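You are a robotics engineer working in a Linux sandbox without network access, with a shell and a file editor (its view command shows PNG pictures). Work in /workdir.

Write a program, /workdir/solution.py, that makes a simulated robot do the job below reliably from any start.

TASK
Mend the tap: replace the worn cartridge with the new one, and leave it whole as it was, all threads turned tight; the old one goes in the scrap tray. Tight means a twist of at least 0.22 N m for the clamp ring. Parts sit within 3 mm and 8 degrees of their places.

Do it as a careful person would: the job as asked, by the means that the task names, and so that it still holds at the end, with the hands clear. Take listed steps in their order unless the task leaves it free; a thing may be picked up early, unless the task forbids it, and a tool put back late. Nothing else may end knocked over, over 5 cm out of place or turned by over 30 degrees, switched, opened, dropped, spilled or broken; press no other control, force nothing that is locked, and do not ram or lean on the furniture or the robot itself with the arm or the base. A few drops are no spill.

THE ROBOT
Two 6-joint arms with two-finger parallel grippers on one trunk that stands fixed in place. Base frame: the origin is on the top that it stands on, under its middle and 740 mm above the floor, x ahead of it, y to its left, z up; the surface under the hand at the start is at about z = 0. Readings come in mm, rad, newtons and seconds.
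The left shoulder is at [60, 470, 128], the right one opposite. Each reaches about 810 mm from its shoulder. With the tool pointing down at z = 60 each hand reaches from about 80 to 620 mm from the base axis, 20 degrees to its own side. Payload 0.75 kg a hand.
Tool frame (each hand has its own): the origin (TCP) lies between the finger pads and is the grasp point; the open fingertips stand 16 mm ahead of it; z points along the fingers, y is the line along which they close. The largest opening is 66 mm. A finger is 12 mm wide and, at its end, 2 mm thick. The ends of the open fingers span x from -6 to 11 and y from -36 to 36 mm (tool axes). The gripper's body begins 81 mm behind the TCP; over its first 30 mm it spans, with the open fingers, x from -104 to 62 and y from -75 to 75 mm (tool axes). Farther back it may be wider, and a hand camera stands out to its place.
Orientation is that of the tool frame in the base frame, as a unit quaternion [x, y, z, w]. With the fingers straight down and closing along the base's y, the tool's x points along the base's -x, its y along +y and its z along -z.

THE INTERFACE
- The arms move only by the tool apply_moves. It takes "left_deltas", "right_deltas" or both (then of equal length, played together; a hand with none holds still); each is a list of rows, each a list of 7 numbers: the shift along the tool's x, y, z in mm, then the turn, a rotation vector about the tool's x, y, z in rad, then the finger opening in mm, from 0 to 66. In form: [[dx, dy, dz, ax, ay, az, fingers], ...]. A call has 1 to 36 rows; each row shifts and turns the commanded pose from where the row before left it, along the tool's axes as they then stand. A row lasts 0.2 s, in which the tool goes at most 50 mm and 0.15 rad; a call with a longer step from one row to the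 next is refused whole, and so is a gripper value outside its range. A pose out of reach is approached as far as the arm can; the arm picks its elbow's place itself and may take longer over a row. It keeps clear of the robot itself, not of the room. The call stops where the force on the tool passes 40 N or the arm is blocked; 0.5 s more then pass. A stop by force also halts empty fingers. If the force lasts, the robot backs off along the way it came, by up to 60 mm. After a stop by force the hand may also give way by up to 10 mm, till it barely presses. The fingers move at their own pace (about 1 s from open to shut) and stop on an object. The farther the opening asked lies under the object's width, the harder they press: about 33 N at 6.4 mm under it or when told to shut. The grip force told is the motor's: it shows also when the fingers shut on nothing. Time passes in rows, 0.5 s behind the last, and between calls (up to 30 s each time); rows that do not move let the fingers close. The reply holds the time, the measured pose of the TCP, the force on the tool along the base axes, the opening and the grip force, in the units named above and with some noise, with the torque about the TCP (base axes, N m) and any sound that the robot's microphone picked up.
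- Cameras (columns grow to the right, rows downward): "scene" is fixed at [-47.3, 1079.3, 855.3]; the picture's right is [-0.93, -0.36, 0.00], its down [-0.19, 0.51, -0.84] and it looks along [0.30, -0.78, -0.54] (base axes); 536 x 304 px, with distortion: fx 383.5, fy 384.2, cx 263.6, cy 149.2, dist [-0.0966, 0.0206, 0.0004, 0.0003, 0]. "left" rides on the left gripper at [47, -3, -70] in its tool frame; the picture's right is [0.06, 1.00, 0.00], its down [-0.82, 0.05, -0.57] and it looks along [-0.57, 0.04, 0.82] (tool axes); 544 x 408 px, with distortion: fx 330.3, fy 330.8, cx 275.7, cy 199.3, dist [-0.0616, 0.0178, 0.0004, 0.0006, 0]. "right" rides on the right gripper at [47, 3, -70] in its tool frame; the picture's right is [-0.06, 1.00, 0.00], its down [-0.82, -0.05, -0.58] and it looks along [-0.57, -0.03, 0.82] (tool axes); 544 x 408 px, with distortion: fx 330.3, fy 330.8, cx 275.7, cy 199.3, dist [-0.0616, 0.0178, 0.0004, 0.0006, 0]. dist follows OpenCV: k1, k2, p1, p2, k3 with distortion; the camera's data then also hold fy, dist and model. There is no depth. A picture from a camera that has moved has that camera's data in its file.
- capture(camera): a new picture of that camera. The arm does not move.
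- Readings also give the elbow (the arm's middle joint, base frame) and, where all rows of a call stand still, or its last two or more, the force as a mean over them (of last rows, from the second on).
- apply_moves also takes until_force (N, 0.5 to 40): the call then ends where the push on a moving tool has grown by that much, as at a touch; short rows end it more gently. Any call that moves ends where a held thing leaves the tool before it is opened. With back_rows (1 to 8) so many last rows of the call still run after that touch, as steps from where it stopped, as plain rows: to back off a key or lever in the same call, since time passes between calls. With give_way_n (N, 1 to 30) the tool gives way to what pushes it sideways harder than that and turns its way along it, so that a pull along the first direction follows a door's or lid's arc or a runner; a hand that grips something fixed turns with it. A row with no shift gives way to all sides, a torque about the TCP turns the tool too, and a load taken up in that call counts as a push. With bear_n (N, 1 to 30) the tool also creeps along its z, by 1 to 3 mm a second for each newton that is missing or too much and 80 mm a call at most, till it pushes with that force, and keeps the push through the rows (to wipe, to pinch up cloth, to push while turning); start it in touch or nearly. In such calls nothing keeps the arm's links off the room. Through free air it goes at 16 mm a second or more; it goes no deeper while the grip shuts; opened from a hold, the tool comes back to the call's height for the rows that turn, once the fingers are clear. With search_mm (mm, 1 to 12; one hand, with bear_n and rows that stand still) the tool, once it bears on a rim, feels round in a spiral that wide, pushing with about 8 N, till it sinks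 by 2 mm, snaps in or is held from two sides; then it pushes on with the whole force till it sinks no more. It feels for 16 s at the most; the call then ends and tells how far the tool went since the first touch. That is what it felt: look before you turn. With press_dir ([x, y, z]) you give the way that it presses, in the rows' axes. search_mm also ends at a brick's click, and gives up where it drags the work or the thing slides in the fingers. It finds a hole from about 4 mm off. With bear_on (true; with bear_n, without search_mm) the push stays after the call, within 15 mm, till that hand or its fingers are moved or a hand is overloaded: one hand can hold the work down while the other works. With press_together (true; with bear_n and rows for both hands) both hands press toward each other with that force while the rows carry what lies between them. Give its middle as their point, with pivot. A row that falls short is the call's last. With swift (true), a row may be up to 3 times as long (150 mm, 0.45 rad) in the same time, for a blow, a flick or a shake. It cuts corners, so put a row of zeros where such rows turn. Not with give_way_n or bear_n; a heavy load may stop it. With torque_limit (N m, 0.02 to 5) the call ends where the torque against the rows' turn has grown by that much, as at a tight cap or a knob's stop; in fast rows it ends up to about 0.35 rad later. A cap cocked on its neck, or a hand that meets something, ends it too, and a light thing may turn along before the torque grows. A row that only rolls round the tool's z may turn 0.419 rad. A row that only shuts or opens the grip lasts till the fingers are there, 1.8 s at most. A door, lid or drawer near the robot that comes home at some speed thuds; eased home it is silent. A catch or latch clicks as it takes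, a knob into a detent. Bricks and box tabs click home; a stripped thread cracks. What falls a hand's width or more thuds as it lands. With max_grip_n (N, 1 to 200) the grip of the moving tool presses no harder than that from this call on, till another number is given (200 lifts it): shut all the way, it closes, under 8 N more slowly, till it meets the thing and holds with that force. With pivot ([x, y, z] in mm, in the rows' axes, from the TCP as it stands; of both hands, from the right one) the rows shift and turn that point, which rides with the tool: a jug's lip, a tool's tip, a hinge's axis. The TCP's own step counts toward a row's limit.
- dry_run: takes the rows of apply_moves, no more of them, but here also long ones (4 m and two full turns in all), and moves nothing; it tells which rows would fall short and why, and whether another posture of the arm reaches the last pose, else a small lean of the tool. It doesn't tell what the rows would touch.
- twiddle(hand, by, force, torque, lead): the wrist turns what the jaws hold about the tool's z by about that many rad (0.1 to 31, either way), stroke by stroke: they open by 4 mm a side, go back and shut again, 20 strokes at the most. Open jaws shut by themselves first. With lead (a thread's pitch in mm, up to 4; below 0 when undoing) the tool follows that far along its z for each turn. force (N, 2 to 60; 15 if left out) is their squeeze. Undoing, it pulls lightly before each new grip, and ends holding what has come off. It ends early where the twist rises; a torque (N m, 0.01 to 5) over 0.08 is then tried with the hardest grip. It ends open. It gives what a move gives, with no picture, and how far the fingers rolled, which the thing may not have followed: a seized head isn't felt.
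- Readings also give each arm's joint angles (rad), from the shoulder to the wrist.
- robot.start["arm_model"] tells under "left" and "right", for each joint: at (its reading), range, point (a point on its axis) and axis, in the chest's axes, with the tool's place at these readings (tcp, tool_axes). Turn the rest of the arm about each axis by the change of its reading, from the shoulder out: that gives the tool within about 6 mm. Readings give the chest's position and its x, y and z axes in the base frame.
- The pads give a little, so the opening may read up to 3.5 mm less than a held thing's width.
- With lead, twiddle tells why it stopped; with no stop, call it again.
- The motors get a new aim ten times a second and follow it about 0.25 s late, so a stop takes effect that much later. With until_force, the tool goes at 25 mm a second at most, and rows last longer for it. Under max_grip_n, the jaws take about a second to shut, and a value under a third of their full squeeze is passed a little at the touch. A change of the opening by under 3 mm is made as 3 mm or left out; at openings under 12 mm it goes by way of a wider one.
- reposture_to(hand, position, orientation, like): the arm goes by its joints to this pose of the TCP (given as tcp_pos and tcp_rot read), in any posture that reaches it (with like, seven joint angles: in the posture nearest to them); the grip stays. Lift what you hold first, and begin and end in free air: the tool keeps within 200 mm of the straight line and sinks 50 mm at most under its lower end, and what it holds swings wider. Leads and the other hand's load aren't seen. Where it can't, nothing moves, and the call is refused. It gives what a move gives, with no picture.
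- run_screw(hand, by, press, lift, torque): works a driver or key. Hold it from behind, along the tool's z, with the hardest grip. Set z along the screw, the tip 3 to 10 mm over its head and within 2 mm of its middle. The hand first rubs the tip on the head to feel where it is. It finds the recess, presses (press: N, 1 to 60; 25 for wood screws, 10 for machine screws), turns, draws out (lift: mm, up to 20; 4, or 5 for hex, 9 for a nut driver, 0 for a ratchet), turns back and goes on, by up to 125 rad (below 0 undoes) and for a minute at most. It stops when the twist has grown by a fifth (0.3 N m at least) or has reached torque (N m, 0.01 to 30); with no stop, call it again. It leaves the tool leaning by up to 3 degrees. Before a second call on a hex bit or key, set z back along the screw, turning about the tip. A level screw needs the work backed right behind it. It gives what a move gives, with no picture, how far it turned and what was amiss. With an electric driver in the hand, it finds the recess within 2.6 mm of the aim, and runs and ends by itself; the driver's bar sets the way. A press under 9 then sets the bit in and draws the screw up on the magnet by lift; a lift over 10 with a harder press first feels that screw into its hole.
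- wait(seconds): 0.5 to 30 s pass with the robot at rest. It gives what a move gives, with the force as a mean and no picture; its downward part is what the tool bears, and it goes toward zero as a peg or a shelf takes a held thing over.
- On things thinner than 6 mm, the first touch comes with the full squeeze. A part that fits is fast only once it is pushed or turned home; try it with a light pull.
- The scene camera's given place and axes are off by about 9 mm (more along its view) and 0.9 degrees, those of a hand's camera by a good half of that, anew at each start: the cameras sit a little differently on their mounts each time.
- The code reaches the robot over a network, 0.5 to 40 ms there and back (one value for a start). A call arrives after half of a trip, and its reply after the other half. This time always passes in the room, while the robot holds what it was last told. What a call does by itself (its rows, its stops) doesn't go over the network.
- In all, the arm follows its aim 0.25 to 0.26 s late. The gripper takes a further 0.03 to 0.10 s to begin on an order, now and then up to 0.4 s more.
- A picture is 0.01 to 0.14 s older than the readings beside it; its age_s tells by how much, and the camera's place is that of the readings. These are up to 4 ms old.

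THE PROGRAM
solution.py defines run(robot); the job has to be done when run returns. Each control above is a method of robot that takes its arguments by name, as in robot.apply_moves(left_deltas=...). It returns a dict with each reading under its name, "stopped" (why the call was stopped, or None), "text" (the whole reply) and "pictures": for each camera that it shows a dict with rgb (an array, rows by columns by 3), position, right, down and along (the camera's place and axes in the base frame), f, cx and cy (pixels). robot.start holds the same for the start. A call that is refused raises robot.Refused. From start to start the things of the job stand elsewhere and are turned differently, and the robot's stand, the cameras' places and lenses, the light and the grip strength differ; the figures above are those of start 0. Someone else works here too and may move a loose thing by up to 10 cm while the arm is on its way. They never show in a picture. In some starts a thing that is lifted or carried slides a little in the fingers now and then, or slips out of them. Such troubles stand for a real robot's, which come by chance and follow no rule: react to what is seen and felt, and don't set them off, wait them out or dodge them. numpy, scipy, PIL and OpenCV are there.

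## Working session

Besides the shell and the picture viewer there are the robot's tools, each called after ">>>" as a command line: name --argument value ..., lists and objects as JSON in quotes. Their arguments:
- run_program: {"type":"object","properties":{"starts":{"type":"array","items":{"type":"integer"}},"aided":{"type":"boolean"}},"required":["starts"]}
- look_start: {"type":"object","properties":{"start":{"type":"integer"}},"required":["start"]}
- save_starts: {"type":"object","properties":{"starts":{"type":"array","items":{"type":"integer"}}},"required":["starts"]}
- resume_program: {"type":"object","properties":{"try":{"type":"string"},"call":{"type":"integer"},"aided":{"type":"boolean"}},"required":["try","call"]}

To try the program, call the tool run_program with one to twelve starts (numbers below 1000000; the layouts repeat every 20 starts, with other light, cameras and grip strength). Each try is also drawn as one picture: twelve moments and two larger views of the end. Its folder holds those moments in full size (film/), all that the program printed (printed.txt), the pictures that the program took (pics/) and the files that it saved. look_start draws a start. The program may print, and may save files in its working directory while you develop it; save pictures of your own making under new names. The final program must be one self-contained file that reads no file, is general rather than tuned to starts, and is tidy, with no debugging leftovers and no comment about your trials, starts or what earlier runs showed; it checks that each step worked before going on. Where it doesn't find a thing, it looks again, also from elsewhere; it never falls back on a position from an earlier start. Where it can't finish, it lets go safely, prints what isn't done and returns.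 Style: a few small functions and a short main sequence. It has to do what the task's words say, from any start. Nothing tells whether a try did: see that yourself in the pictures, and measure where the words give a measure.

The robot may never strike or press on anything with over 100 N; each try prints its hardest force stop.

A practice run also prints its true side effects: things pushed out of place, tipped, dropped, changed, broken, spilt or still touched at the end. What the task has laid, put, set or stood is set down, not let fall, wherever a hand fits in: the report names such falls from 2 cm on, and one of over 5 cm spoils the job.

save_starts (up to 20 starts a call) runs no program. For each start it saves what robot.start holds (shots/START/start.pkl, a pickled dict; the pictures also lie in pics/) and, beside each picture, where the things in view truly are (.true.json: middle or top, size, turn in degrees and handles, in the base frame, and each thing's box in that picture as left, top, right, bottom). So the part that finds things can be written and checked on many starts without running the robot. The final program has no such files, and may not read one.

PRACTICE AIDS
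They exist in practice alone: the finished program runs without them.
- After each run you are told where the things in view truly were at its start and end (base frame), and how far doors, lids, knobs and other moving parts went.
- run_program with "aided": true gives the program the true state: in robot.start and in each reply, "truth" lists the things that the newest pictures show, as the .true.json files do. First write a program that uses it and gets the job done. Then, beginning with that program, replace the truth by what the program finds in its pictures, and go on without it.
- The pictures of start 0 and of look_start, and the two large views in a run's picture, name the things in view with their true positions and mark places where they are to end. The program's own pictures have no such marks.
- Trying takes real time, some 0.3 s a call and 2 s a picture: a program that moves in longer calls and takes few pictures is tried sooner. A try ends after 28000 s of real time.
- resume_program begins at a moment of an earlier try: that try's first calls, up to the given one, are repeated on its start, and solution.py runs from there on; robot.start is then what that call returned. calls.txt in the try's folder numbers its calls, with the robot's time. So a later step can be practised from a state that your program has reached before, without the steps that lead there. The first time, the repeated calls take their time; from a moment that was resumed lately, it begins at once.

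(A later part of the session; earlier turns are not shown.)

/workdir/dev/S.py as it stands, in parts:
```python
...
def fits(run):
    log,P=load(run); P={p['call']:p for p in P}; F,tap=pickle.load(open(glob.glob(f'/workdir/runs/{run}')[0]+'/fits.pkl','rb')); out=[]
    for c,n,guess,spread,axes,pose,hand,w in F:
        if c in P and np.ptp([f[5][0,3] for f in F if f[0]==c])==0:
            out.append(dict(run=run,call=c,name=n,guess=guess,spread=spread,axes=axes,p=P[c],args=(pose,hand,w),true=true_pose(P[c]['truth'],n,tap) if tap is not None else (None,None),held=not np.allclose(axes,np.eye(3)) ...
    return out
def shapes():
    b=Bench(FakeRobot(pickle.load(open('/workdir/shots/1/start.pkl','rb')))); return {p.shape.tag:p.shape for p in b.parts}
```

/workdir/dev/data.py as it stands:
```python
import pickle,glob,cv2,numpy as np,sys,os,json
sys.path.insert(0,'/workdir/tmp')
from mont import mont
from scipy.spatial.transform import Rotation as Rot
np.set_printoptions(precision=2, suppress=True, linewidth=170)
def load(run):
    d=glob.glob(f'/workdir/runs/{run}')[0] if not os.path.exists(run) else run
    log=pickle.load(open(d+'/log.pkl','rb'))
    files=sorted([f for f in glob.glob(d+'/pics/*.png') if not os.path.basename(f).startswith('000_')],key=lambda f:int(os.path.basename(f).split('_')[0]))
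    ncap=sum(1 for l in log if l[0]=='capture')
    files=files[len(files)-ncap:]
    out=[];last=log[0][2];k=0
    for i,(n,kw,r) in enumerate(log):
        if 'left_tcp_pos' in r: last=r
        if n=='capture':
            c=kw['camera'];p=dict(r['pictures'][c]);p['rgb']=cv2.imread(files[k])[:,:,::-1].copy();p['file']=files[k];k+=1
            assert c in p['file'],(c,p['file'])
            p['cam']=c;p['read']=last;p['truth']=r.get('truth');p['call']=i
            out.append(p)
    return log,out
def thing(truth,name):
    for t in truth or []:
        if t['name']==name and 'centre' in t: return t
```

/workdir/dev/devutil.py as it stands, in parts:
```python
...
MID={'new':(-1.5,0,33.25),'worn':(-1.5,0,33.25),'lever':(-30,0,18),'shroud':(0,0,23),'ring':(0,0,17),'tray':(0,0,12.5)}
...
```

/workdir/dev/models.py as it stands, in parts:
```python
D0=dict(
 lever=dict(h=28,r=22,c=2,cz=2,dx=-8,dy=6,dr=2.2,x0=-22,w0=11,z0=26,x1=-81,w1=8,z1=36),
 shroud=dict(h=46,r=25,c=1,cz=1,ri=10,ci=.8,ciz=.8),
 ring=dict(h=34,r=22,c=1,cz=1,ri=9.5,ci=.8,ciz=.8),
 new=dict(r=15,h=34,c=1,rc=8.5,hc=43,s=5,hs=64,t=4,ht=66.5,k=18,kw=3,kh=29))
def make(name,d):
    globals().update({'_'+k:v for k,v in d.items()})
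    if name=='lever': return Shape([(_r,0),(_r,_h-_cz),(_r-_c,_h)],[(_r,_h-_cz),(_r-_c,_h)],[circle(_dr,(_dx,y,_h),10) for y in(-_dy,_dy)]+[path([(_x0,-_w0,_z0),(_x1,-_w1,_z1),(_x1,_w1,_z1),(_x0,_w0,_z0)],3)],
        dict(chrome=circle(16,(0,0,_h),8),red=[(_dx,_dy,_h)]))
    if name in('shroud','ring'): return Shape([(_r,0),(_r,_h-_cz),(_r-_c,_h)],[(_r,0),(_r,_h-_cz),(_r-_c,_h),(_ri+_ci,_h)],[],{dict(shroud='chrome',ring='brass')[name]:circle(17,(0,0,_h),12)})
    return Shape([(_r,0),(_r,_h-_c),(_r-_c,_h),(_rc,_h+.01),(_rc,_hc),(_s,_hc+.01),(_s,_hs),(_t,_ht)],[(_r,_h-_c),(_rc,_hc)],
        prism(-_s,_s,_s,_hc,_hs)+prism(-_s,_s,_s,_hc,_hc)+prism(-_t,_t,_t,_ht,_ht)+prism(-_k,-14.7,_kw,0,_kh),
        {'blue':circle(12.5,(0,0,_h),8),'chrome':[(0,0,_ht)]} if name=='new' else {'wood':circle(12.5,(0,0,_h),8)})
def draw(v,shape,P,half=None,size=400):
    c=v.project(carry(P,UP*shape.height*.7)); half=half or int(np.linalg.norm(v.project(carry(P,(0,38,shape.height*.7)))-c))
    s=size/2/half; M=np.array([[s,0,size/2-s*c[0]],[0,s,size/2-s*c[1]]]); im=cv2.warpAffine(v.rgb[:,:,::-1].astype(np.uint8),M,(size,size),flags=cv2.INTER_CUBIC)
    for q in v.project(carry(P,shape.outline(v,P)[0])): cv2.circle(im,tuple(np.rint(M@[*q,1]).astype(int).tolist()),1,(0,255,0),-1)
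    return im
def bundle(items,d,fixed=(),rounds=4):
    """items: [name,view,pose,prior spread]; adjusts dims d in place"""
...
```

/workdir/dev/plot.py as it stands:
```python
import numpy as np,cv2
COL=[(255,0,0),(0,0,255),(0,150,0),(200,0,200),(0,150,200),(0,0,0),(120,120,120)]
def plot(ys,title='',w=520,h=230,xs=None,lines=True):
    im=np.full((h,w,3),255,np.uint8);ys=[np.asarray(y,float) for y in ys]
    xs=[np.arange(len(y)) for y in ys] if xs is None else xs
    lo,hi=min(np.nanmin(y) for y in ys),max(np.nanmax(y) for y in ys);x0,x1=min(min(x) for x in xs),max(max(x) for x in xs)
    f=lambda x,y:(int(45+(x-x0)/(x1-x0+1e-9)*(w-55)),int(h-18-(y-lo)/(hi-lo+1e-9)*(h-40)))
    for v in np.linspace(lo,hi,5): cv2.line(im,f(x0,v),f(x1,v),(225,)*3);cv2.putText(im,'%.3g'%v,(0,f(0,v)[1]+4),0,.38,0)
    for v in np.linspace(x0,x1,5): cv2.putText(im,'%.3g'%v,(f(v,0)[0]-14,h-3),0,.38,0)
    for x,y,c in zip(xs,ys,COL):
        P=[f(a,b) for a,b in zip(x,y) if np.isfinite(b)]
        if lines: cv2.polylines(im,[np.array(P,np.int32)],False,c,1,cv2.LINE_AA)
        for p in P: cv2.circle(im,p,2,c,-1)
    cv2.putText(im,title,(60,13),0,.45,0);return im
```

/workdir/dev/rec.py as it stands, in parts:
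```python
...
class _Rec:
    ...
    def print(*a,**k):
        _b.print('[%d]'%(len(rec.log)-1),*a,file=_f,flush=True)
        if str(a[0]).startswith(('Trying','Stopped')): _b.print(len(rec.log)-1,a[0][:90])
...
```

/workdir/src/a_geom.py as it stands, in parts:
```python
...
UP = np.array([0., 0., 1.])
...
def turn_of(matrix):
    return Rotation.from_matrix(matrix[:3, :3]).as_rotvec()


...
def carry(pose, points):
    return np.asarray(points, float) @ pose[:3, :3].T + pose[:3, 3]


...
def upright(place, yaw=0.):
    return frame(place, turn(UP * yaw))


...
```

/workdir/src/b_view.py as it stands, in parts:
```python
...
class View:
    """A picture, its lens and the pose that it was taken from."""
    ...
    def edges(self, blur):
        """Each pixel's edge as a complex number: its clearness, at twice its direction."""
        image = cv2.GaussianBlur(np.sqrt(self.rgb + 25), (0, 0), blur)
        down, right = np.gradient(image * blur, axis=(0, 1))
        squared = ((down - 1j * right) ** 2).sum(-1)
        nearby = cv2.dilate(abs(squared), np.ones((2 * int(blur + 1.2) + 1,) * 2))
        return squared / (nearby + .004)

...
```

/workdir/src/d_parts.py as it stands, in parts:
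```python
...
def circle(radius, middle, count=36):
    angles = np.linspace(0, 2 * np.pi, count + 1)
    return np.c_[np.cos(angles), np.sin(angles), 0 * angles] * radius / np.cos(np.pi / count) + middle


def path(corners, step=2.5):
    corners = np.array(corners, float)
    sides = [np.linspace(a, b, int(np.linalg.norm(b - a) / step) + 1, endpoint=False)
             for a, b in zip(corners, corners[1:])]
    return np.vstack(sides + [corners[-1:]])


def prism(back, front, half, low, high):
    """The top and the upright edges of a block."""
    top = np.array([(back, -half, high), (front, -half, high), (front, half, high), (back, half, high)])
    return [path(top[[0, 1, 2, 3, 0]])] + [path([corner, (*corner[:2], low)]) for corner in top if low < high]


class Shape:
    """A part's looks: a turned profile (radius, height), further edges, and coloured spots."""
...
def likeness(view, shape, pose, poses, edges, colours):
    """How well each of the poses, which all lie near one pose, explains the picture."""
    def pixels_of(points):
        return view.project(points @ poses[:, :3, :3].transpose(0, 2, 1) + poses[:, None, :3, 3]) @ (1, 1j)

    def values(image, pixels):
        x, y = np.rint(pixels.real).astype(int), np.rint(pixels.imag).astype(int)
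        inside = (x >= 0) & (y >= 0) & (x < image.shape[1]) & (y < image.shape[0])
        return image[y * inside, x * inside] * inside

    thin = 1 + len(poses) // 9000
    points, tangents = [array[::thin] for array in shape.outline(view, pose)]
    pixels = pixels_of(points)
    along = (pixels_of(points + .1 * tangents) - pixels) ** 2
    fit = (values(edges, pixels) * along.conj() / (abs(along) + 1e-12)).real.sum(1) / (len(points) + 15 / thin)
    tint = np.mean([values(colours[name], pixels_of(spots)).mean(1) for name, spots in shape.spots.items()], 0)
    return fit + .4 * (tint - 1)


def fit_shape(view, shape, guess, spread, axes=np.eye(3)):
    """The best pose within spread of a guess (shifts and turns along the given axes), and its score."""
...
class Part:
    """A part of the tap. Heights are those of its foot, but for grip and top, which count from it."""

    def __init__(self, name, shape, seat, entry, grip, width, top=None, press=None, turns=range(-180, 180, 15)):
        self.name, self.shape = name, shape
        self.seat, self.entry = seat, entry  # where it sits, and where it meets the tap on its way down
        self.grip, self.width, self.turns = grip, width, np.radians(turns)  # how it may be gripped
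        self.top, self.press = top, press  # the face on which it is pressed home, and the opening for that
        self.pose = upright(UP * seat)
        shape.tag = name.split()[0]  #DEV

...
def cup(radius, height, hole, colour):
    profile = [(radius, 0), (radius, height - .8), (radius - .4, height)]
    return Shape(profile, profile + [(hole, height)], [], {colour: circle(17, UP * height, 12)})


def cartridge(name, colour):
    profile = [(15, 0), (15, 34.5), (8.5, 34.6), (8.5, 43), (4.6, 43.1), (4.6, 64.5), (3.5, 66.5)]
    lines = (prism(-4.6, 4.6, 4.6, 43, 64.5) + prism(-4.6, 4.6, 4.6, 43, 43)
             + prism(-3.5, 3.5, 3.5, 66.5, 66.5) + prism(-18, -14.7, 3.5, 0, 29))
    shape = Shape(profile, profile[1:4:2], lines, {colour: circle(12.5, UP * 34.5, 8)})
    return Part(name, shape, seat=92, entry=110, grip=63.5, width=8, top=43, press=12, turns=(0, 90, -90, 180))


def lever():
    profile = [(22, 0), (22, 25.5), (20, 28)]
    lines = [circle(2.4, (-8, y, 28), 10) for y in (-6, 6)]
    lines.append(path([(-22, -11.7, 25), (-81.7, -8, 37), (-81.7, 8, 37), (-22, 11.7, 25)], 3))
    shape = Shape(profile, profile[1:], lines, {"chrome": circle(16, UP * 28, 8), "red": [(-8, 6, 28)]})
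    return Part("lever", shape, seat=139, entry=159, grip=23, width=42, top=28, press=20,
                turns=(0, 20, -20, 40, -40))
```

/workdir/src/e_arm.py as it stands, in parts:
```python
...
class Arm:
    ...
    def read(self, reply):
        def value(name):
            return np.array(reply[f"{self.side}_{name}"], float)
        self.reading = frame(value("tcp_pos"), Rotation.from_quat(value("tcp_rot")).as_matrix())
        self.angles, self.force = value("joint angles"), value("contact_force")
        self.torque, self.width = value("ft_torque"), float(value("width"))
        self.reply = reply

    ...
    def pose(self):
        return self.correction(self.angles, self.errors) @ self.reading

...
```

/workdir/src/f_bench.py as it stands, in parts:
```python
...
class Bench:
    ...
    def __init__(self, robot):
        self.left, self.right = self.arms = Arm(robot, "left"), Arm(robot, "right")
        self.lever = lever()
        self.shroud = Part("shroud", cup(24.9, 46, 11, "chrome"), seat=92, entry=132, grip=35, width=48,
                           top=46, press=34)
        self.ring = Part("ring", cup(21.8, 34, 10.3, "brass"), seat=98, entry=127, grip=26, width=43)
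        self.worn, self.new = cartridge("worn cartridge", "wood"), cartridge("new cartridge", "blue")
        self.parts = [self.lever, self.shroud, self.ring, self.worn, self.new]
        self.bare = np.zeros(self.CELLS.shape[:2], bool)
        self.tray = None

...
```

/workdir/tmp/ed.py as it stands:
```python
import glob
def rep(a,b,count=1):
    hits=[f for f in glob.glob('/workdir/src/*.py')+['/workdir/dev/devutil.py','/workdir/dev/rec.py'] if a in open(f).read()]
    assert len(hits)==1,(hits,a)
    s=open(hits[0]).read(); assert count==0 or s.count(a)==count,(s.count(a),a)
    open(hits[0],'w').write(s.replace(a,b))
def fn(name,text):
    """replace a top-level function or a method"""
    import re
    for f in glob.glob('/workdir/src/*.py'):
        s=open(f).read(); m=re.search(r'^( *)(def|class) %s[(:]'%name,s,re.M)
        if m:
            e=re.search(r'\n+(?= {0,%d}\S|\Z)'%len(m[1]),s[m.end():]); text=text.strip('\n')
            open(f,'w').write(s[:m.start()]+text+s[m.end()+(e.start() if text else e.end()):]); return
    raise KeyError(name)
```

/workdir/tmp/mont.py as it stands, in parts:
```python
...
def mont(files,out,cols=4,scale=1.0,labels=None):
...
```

```bash
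cd /workdir && cat > tmp/t11.py <<'E'
import sys,time;sys.path.insert(0,'/workdir/dev')
exec(open('/workdir/dev/S.py').read());exec(open('/workdir/dev/models.py').read())
F=[f for s in(3,11,13,4) for f in fits(f'020_start{s}')]
D0['new'].update(s=4.6,hs=64.5,t=3.5,h=35,c=.5,kw=3.5); D0['lever'].update(h=26.1,cz=2.5,dr=2.4,w0=11.7,z0=23,z1=35.3,x1=-81.7)
D0['shroud'].update(r=24.9,c=.45,cz=.7,ci=1);D0['ring'].update(r=21.8,c=.4,cz=.8)
ims=[]
for names,fixed in((['lever'],('h','r','x0')),(['shroud'],('h','ci')),(['ring'],('h','ci')),(['new'],('r','ht')),(['worn'],('r','ht'))):
  d=dict(D0.get(names[0],D0['new']))
  for rep in range(2):
    items=[];n=names[0]
    sh=make(n,d); sh.tag=n; C=[f for f in F if f['name']==n and f['true'][0] is not None and f['true'][1]<3 and np.linalg.norm(f['true'][0][:3,3]-f['guess'][:3,3])<8 and np.linalg.norm(f['args'][0][:3,3]-f['guess'][:3,3])<210]
    for f in C[::len(C)//24+1]:
        v=View(f['p'],*f['args']); free=f['held'] or f['true'][1]>0; G=f['guess'].copy()
        if not free: G=upright((*G[:2,3],f['true'][0][2,3]),turn_of(G)[2])
        P,s=fit_shape(v,sh,G,(4,4,4 if free else .5,.01,.05 if free else 0,.05*(n not in('ring','shroud'))),f['axes'])
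        if s>.15: items.append((n,v,P,[2,2,1 if free else .2,.005,.02 if free else .004,.02]))
        if rep and n=='new' and s<.33: ims.append(draw(v,sh,P))
    bundle(items,d,fixed)
mont(ims[:8],'tmp/a.png',4)
E
time python3 tmp/t11.py
```

```text
mad 0.16 18 {'h': 26.11, 'r': 22.0, 'c': 2.02, 'cz': 2.44, 'dx': -8.05, 'dy': 5.99, 'dr': 2.53, 'x0': -22.0, 'w0': 11.75, 'z0': 22.74, 'x1': -81.71, 'w1': 7.8, 'z1': 35.22}
mad 0.15 18 {'h': 26.11, 'r': 22.01, 'c': 2.02, 'cz': 2.4, 'dx': -8.05, 'dy': 5.99, 'dr': 2.53, 'x0': -21.99, 'w0': 11.76, 'z0': 22.73, 'x1': -81.71, 'w1': 7.8, 'z1': 35.23}
mad 0.20 19 {'h': 46.01, 'r': 25.1, 'c': 0.49, 'cz': 0.73, 'ri': 10.14, 'ci': 1.0, 'ciz': 0.8}
mad 0.19 19 {'h': 46.02, 'r': 25.18, 'c': 0.47, 'cz': 0.69, 'ri': 10.18, 'ci': 1.01, 'ciz': 0.8}
mad 0.24 18 {'h': 34.0, 'r': 22.0, 'c': 0.39, 'cz': 0.89, 'ri': 9.6, 'ci': 0.81, 'ciz': 0.8}
mad 0.23 18 {'h': 34.01, 'r': 22.06, 'c': 0.37, 'cz': 1.0, 'ri': 9.62, 'ci': 0.81, 'ciz': 0.8}
mad 0.25 20 {'r': 15.0, 'h': 35.31, 'c': 0.19, 'rc': 8.52, 'hc': 43.27, 's': 4.61, 'hs': 64.87, 't': 3.38, 'ht': 66.5, 'k': 17.8, 'kw': 3.46, 'kh': 28.79}
mad 0.25 20 {'r': 15.01, 'h': 35.36, 'c': 0.14, 'rc': 8.53, 'hc': 43.34, 's': 4.61, 'hs': 64.87, 't': 3.38, 'ht': 66.5, 'k': 17.19, 'kw': 3.53, 'kh': 26.29}
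mad 0.35 21 {'r': 15.0, 'h': 35.48, 'c': 0.02, 'rc': 9.0, 'hc': 43.47, 's': 4.57, 'hs': 64.86, 't': 3.35, 'ht': 66.51, 'k': 17.29, 'kw': 3.55, 'kh': 27.18}
mad 0.27 21 {'r': 15.0, 'h': 35.44, 'c': 0.06, 'rc': 9.19, 'hc': 43.23, 's': 4.55, 'hs': 64.87, 't': 3.34, 'ht': 66.51, 'k': 16.63, 'kw': 3.64, 'kh': 24.45}
real	0m54.833s
user	0m56.128s
sys	0m1.448s
```

View /workdir/tmp/a.png

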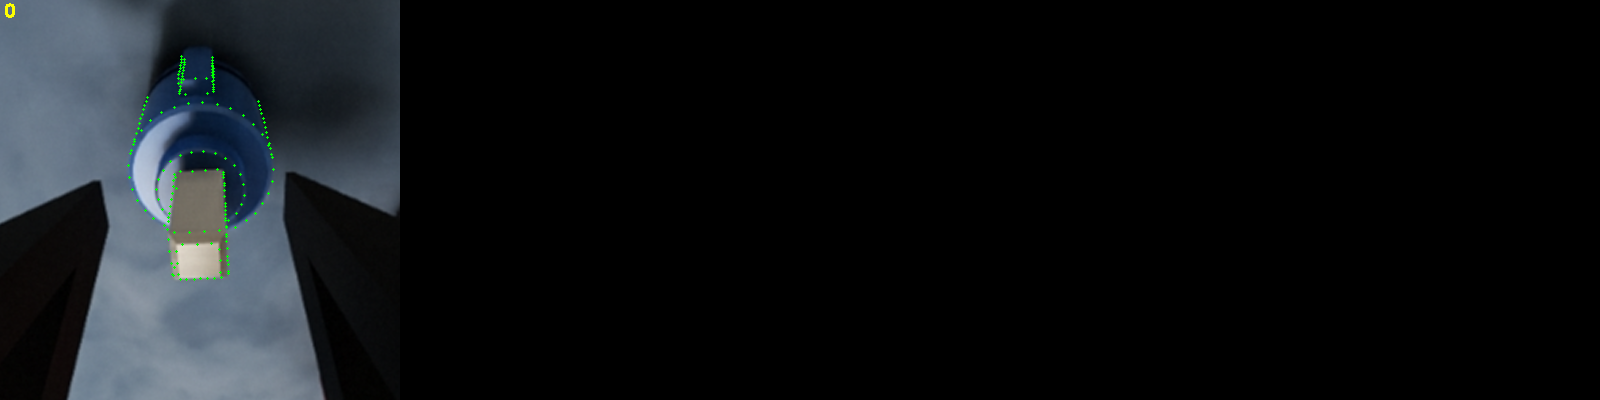

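```bash
cd /workdir && python3 - <<'E'
import sys;sys.path.insert(0,'/workdir/tmp')
from ed import *
rep("np.sqrt(self.rgb + 25), (0, 0), blur","self.rgb, (0, 0), blur"); rep("nearby + .004","nearby + 1.2")
fn('cartridge','''
def cartridge(name, colour):
    profile = [(15, 0), (15, 35.2), (8.6, 35.3), (8.6, 43.3), (4.6, 43.4), (4.6, 64.9), (3.4, 66.5)]
    lines = (prism(-4.6, 4.6, 4.6, 43.3, 64.9) + prism(-4.6, 4.6, 4.6, 43.3, 43.3)
             + prism(-3.4, 3.4, 3.4, 66.5, 66.5) + prism(-18, -14.7, 3.5, 0, 29)[:2] + [path([(-18, 3.5, 0), (-18, 3.5, 29)])])
    spots = {colour: np.vstack([circle(12, UP * z, 8) for z in (8, 35)])}
    return Part(name, Shape(profile, profile[1:4:2], lines, spots), seat=92, entry=110, grip=64, width=8,
                turns=(0, 90, -90, 180))
''')
fn('lever','''
def lever():
    profile = [(22, 0), (22, 23.7), (20, 26.1)]
    lines = [circle(2.5, (-8, y, 26.1), 10) for y in (-6, 6)]
    lines.append(path([(-22, -11.8, 22.7), (-81.7, -7.8, 35.2), (-81.7, 7.8, 35.2), (-22, 11.8, 22.7)], 3))
    spots = {"chrome": circle(16, UP * 26, 8), "red": [(-8, 6, 26)]}
    return Part("lever", Shape(profile, profile[1:], lines, spots), seat=140.5, entry=159, grip=24.5, width=42,
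                press=20, turns=(0, 20, -20, 40, -40))
''')
rep("top=None, press=None","press=None")
rep("        self.top, self.press = top, press  # the face on which it is pressed home, and the opening for that","        self.press = press  # the opening with which the fingertips press it home")
rep('''cup(24.9, 46, 11, "chrome"), seat=92, entry=132, grip=35, width=48,
                           top=46, press=34)''','''cup(25.15, 46, 11.2, "chrome"), seat=92, entry=132, grip=35, width=48, press=34)''')
rep("cup(21.8, 34, 10.3,","cup(22.05, 34, 10.4,")
rep("np.mean([values(colours[name], pixels_of(spots)).mean(1) for name, spots in shape.spots.items()], 0)\n    return fit + .4 * (tint - 1)","[values(colours[name], pixels_of(spots)).mean(1) for name, spots in shape.spots.items()]\n    return fit - .6 * np.maximum(.6 - np.array(tint), 0).mean(0)")
E
cat > tmp/t13.py <<'E'
import sys,time;sys.path.insert(0,'/workdir/dev')
exec(open('/workdir/dev/S.py').read())
SH=shapes(); R={}
for run in sys.argv[1:]:
  last=None
  for f in fits(run):
    if f['true'][0] is None: continue
    v=View(f['p'],*f['args']); P,s=fit_shape(v,SH[f['name']],f['guess'],f['spread'],f['axes']); T=f['true'][0]
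    e=carry(P,MID[f['name']])-carry(T,MID[f['name']]); ok=np.linalg.norm(e)<8
    far=np.linalg.norm(v.pose[:3,3]-P[:3,3])>150
    R.setdefault((f['name'],'held' if f['held'] else 'far' if far else 'near',bool(ok)),[]).append([s,*e,np.degrees(np.arccos(min(1,P[2,2])))-f['true'][1]])
for k in sorted(R):
    a=np.array(R[k]); print(k,len(a),'score %.2f %.2f %.2f'%tuple(np.percentile(a[:,0],[0,50,100])),a[:,1:].mean(0).round(1),a[:,1:].std(0).round(1))
E
time python3 tmp/t13.py 020_start3 020_start11 020_start13 020_start4
```

```text
('lever', 'far', True) 2 score 0.47 0.49 0.52 [0.5 1.  0.4 0.9] [0.4 0.1 0.5 0.9]
('lever', 'held', True) 25 score 0.43 0.48 0.53 [0.4 1.2 0.2 0.2] [0.6 0.6 0.4 0.5]
('lever', 'near', True) 10 score 0.44 0.47 0.51 [0.3 1.3 0.5 0.2] [0.3 0.3 0.5 0.5]
('new', 'far', True) 18 score 0.35 0.45 0.59 [-0.1 -0.6  0.9  0. ] [1.3 2.1 1.4 0.1]
('new', 'held', True) 21 score 0.48 0.58 0.63 [ 0.   0.5 -0.   0.4] [1.2 1.2 0.9 0.3]
('new', 'near', True) 6 score 0.42 0.52 0.64 [-0.3 -0.7 -0.4  0. ] [1.4 1.1 1.  0. ]
('ring', 'far', True) 7 score 0.52 0.58 0.71 [0.5 0.8 0.7 0.2] [0.6 0.7 0.7 0.2]
('ring', 'held', True) 25 score 0.42 0.53 0.61 [0.5 1.2 0.1 0.3] [0.8 0.5 0.5 0.4]
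('ring', 'near', False) 1 score -0.27 -0.27 -0.27 [-25.5  49.4   0.1   0. ] [0. 0. 0. 0.]
('ring', 'near', True) 6 score 0.51 0.53 0.57 [0.4 1.4 0.1 0.4] [0.7 0.5 0.5 0.4]
('shroud', 'far', True) 7 score 0.47 0.51 0.54 [0.8 1.3 0.3 1.3] [0.8 0.3 0.9 1.1]
('shroud', 'held', True) 27 score 0.40 0.54 0.64 [0.7 1.3 0.  0.1] [0.7 0.6 0.4 0.5]
('shroud', 'near', True) 5 score 0.43 0.45 0.60 [0.9 1.4 0.1 0.5] [0.7 0.4 0.2 0.4]
('worn', 'far', False) 5 score -0.24 0.14 0.22 [ 16.8  -5.   16.5 -90. ] [57.  63.6  0.9  0. ]
('worn', 'far', True) 10 score 0.41 0.47 0.51 [0.4 0.1 0.4 0.3] [0.8 0.9 1.1 0.5]
('worn', 'held', True) 31 score 0.38 0.42 0.49 [ 0.5  0.3 -0.   0.1] [0.8 1.2 0.7 0.7]
('worn', 'near', True) 7 score 0.48 0.51 0.52 [0.4 0.4 0.3 0.3] [0.8 1.1 0.9 0.2]
real	1m11.221s
user	1m12.012s
sys	0m3.103s
```

```bash
cd /workdir && ls && cat b.sh d.sh && cat src/a_geom.py src/b_view.py src/c_calib.py
```

```text
b.sh
d.sh
dev
pics
runs
shots
solution.py
src
start0
tmp
#!/bin/bash
# b.sh exp.py [state.pkl]
cd /workdir
{ cat src/[a-y]_*.py dev/devutil.py; [ -n "$2" ] && echo "BLOB='$(base64 -w0 $2)'"; cat $1 dev/rec.py; } > solution.py
python3 -c "import ast;ast.parse(open('solution.py').read())"
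#!/bin/bash
cat /workdir/runs/$1*/dev.txt | sed 's/  */ /g; s/\[ /[/g; s/ \]/]/g; s/ T \[[^]]*\]//; s/ gf .*//; s/ t [0-9.]* p / /' | cut -c1-${2:-190}
"""Replace the cartridge of a mixer tap.

All places are in the tap's frame (mm): the origin lies on the table under the
tap's axis, the spout points along -x and z is up. Each arm finds this frame,
and its own errors, by looking at the tap's wooden plate.
"""
import cv2
import numpy as np
from scipy.ndimage import gaussian_filter1d, map_coordinates
from scipy.spatial.transform import Rotation

UP = np.array([0., 0., 1.])
PLATE = np.array([45., 60., 14.])  # half length, half width, thickness
SCREWS = np.array([(x, y, 14.5) for x in (-35, 35) for y in (-50, 50)])
# One finger's outline as the hand camera sees it (tool axes, y from the pad).
FINGER = np.array([(16., 19.6, -25.), (7.8, 1.4, 16.), (7.75, 0., 16.),
                   (-2.15, 0., 16.), (-20.6, 5.1, -35.)])
REACH = 555.  # from the shoulder, for work with the fingers down
SWEEP = 4.8  # rad by which the wrist turns the ring in one grip
TIGHT = .36  # N m, with a margin over the 0.22 asked


class Failed(Exception):
    """A step that cannot be carried out."""


# ---------------------------------------------------------------- geometry

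def turn(vector):
    return cv2.Rodrigues(np.asarray(vector, float))[0]


def turn_of(matrix):
    return Rotation.from_matrix(matrix[:3, :3]).as_rotvec()


def frame(place=(0, 0, 0), axes=None):
    result = np.eye(4)
    result[:3, 3] = place
    if axes is not None:
        result[:3, :3] = axes
    return result


def inverse(pose):
    return frame(-pose[:3, :3].T @ pose[:3, 3], pose[:3, :3].T)


def carry(pose, points):
    return np.asarray(points, float) @ pose[:3, :3].T + pose[:3, 3]


def nudged(pose, change):
    """The pose shifted by change[:3] and turned in place by change[3:6]."""
    return frame(pose[:3, 3] + change[:3], turn(change[3:6]) @ pose[:3, :3])


def gap(pose, goal):
    """The change that takes a pose to a goal."""
    return np.r_[goal[:3, 3] - pose[:3, 3], turn_of(goal[:3, :3] @ pose[:3, :3].T)]


def upright(place, yaw=0.):
    return frame(place, turn(UP * yaw))


def hand_down(place, yaw=0.):
    """A tool pose with the fingers down and the camera facing along yaw."""
    return frame(place, turn(UP * yaw) @ np.diag([-1., 1., -1.]))


def raised(pose, height):
    return frame(UP * height) @ pose


def wrap(angle):
    return (angle + np.pi) % (2 * np.pi) - np.pi


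def unit(vectors):
    return vectors / (np.linalg.norm(vectors, axis=-1, keepdims=True) + 1e-12)


def slopes(function, x, steps):
    """The function's value and its change per step of each unknown."""
    value = function(x)
    return value, np.array([(function(x + 1e-3 * step) - value) * 1e3
                            for step in np.diag(steps)]).T


def solve(misfit, x, spread, rounds=4):
    """Robust least squares; the unknowns are expected within spread of zero."""
    for k in range(rounds):
        value, slope = slopes(misfit, x, spread)
        weighted = slope.T / (1 + (value / (1.5 if k else 4)) ** 2)
        x = x - spread * np.linalg.solve(weighted @ slope + np.eye(len(x)),
                                         weighted @ value + x / spread)
    return x


# ---------------------------------------------------------------- pictures

def sample(image, pixels):
    return map_coordinates(image, [pixels[..., 1], pixels[..., 0]], order=1, cval=np.nan)


def camera_pose(picture):
    axes = np.c_[picture["right"], picture["down"], picture["along"]]
    return frame(picture["position"], Rotation.from_matrix(axes).as_matrix())


class View:
    """A picture, its lens and the pose that it was taken from."""

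    def __init__(self, picture, pose, hand=None, width=66.):
        self.rgb = picture["rgb"].astype(np.float32)
        self.red, self.green, self.blue = cv2.split(cv2.GaussianBlur(self.rgb, (0, 0), .7))
        self.lens = np.array([[picture["f"], 0, picture["cx"]],
                              [0, picture.get("fy", picture["f"]), picture["cy"]], [0, 0, 1.]])
        self.dist = np.array(picture.get("dist", np.zeros(5)), float)
        self.pose, self.hand, self.width = pose, hand, width

    def project(self, points, pose=None):
        seen = carry(inverse(self.pose if pose is None else pose), points)
        depth = np.maximum(seen[..., 2], 1)
        x, y = seen[..., 0] / depth, seen[..., 1] / depth
        k1, k2, p1, p2, k3 = self.dist
        r = np.minimum(x * x + y * y, 2)
        gain = 1 + r * (k1 + r * (k2 + r * k3))
        bent = np.stack([x * gain + 2 * p1 * x * y + p2 * (r + 2 * x * x),
                         y * gain + 2 * p2 * x * y + p1 * (r + 2 * y * y)], -1)
        return bent * np.diag(self.lens)[:2] + self.lens[:2, 2]

    def at_height(self, pixels, height):
        """Where the rays through the pixels meet a level plane."""
        flat = cv2.undistortPoints(np.array(pixels, float).reshape(-1, 1, 2), self.lens, self.dist)
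        rays = np.c_[flat[:, 0], np.ones(len(flat))] @ self.pose[:3, :3].T
        return self.pose[:3, 3] + rays * (height - self.pose[2, 3]) / np.minimum(rays[:, 2:], -1e-3)

    def normals(self, points, tangents):
        """The pixels of outline points and the directions across the outline."""
        pixels = self.project(points)
        along = unit(self.project(points + .2 * unit(tangents)) - pixels)
        return pixels, along[:, ::-1] * (-1, 1)

    def colour(self, name):
        r, g, b = self.red + 6, self.green + 6, self.blue + 6
        bluish = (b > 1.15 * r) & (b > 30)
        r0, b0 = [channel / np.median(np.r_[channel[bluish & (b > 45)], 1]) for channel in (r, b)]
        vivid = b0 - r0 > .1 * (b0 + 1)  # bluer than the table
        return {"table": bluish & ~vivid,
                "blue": vivid,
                "chrome": ~bluish & (r < 1.5 * b),
                "wood": (g > 1.12 * b) & (r > 1.07 * g) & (r < 1.9 * g) & (g > 35),
                "brass": (g > 1.4 * b) & (r > g) & (r < 1.8 * g),
                "red": (r > 1.9 * g) & (r > 1.6 * b)}[name].astype(np.float32)

    def edges(self, blur):
        """Each pixel's edge as a complex number: its clearness, at twice its direction."""
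        image = cv2.GaussianBlur(self.rgb, (0, 0), blur)
        down, right = np.gradient(image * blur, axis=(0, 1))
        squared = ((down - 1j * right) ** 2).sum(-1)
        nearby = cv2.dilate(abs(squared), np.ones((2 * int(blur + 1.2) + 1,) * 2))
        return squared / (nearby + 1.2)

    def behind_fingers(self, points):
        pixels, across = self.project(points), carry(inverse(self.hand), points)[..., 1]
        hidden = np.zeros(across.shape, bool)
        for side in (-1, 1):
            corners = self.project(carry(self.hand, (FINGER + (0, self.width / 2, 0)) * (1, side, 1)))
            normals = unit(np.diff(corners, axis=0))[:, ::-1] * (-side, side)
            inside = (pixels @ normals.T - (corners[1:] * normals).sum(1)).max(-1) < 2
            hidden |= inside & (side * across > self.width / 2)
        return hidden


def scan_lines(pixels, normals, reach):
    return pixels[:, None] + np.arange(-reach - 3, reach + 3.1, .5)[:, None] * normals[:, None]


def rise(image, lines):
    return gaussian_filter1d(sample(image, lines), 1.2, axis=1, order=1)


def strongest(lines, strength, allowed, least):
    """The best edge on each scan line, to a fraction of a pixel, and whether it is one."""
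    strength = np.nan_to_num(strength)
    score = np.where(allowed, strength, 0)[:, 6:-6]
    i, k = np.arange(len(score)), score.argmax(1) + 6
    a, b, c = strength[i, k - 1], strength[i, k], strength[i, k + 1]
    shift = .5 * (a - c) / np.minimum(a - 2 * b + c, -1e-6)
    found = (score.max(1) > least) & (b >= a) & (b >= c)
    return lines[i, k] + shift[:, None] * (lines[:, 1] - lines[:, 0]), found


def grid(half_x, half_y, step, height=0.):
    x, y = np.meshgrid(np.arange(-half_x, half_x + step / 2, step),
                       np.arange(-half_y, half_y + step / 2, step), indexing="ij")
    return np.stack([x, y, np.full_like(x, height)], -1)


# ------------------------------------------- the fingers and the tap's plate

def finger_outline(width):
    shares = (np.linspace(0, .95, 30), np.linspace(.4, .6, 3),
              np.linspace(.12, .88, 14), np.linspace(.06, 1, 30))
    points, tangents = [], []
    for side in (-1, 1):
        corners = (FINGER + (0, width / 2, 0)) * (1, side, 1)
        for start, end, share in zip(corners, corners[1:], shares):
            points.append(start + share[:, None] * (end - start))
            tangents.append(np.tile(side * (end - start), (len(share), 1)))
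    return np.vstack(points), np.vstack(tangents)


def fit_mount(view, width):
    """The camera's true pose on the hand, from the fingers' outline, or None."""
    given, grey = view.pose, (view.red + view.green + view.blue) / 3
    points, tangents = finger_outline(width)
    normals = view.normals(points, tangents)[1][::3]
    shifts = np.stack(np.meshgrid(*[np.arange(-14, 14.1, 1.4)] * 3), -1).reshape(-1, 1, 3)
    pixels = view.project(points[::3] - shifts)
    black = np.percentile(grey, 12) + 16
    dark = cv2.GaussianBlur((grey < black).astype(np.float32), (0, 0), 2)
    score = np.nansum(sample(dark, pixels - 5 * normals) - sample(dark, pixels + 5 * normals), 1)
    x = np.r_[shifts[score.argmax(), 0], 0, 0, 0]
    for reach in (8, 4, 2):
        view.pose = nudged(given, x)
        pixels, normals = view.normals(points, tangents)
        lines = scan_lines(pixels, normals, reach)
        edge, found = strongest(lines, rise(grey, lines), np.roll(sample(grey, lines), 7, 1) < black, 2)

        def misfit(x):
            return ((view.project(points, nudged(given, x)) - edge) * normals).sum(1)[found] * 6 / reach
        x = solve(misfit, x, np.repeat([5, .007], 3))
    return nudged(given, x) if (abs(misfit(x)) < 2).sum() > 90 else None


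def spot_plate(view, half, yaws):
    """The pose near the origin where the picture looks most like the plate, and a score."""
    cells = grid(half + 84, half + 84, 3., PLATE[2])
    pixels = view.project(cells)
    wood = np.nan_to_num(sample(view.colour("wood"), pixels))
    table = np.nan_to_num(sample(view.colour("table"), pixels))
    best = (-1, None)
    for yaw in yaws:
        outside = (abs(grid(84, 84, 3.) @ turn(UP * yaw)) - PLATE)[..., :2].max(-1)
        inner, outer = (outside < 0) & (outside > -16), (outside > 3) & (outside < 15)
        score = np.minimum(*[cv2.matchTemplate(image, (band / band.sum()).astype(np.float32), cv2.TM_CCORR)
                             for image, band in ((wood - table, inner), (table - wood, outer))])
        i, j = np.unravel_index(score.argmax(), score.shape)
        if score[i, j] > best[0]:
            best = (score[i, j], upright(cells[i + 28, j + 28] * (1, 1, 0), yaw))
    return best


def plate_edges(view, reach):
    """Points on the plate's top edges, the pixels where they are seen, and their normals."""
    points, tangents, eye = [], [], view.pose[:3, 3]
    for out in np.array([(1., 0, 0), (0, 1, 0), (-1, 0, 0), (0, -1, 0)]):
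        along = np.cross(UP, out)
        length = abs(along) @ PLATE - 3
        if not .015 < (out @ eye - abs(out) @ PLATE) / eye[2] < .2:  # a thin side face blurs the edge
            steps = np.arange(-length, length + .1, 1.5)[:, None]
            points.append((out + UP) * PLATE + steps * along)
            tangents.append(np.tile(along, (len(steps), 1)))
    points = np.vstack(points)
    pixels, normals = view.normals(points, np.vstack(tangents))
    lines = scan_lines(pixels, normals, reach)
    side = np.maximum(0, ((view.project(points * (1, 1, 0)) - pixels) * normals).sum(1))
    beyond = sample(view.blue - view.red, lines + ((side + 4)[:, None] * normals)[:, None])
    allowed = (np.roll(sample(view.colour("wood"), lines), 6, 1) > .5) & (beyond > 0)
    edge, found = strongest(lines, rise(-view.red, lines), allowed, 3)
    return points[found], edge[found], normals[found]


def screw_pixel(view, place):
    """The middle of the grey screw head near a place on the plate, or None."""
    patch = grid(7, 7, .35)
    radius = np.linalg.norm(patch, axis=-1)
    rim = (radius > 5.8) & (radius < 7)
    for _ in range(4):
        pixels = view.project(patch + place)
        red, blue = sample(view.red, pixels), sample(view.blue, pixels)
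        if np.isnan(red).any():
            return None
        warmth = np.percentile((blue / (red + 1))[radius < 4], 85) * red - blue
        around = np.median(warmth[rim])
        if around < 12:
            return None
        head = np.clip(1.5 - 2 * warmth / around, 0, 1) * (radius < 6)
        place = place + (head[..., None] * patch).sum((0, 1)) / head.sum()
    clean = np.percentile(warmth[rim], 3) > .5 * around and 22 < head.sum() * .35 ** 2 < 70
    return view.project(place) if clean else None


def fit_plate(view, spread):
    """Corrects the view's pose by the plate; gives the weight of that measurement, or None."""
    start, x, spread = view.pose, np.zeros(7), np.r_[np.repeat(spread, 3), .2]
    for reach in (14, 7, 4, 2.5, 2):
        points, edge, normals = plate_edges(view, reach)
        screws = [(place, screw_pixel(view, place)) for place in SCREWS if reach < 10]
        screws = [pair for pair in screws if pair[1] is not None]

        def misfit(x):
            pose = nudged(start, x)
            parts = [((view.project(points, pose) - edge) * normals).sum(1) + x[6]]
            parts += [view.project(place, pose) - pixel for place, pixel in screws] * 8
            return np.concatenate(parts) * 5 / reach
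        x = solve(misfit, x, spread)
        view.pose = nudged(start, x)
    value, slope = slopes(misfit, x, spread)
    good = abs(value) < 2
    if VERB: print('   plate', good.sum(), len(good), len(screws), x[:3], np.degrees(x[3:6]), '%.2f %.2f' % (x[6], value[good].std() * .4))  #DEV
    if good.sum() < 90 or good.mean() < .93 or len(screws) < 2:
        view.pose = start
        return None
    known = np.linalg.inv(slope[good].T @ slope[good] / 4 + np.eye(7))[:6, :6]
    return known * np.outer(spread[:6], spread[:6])
```

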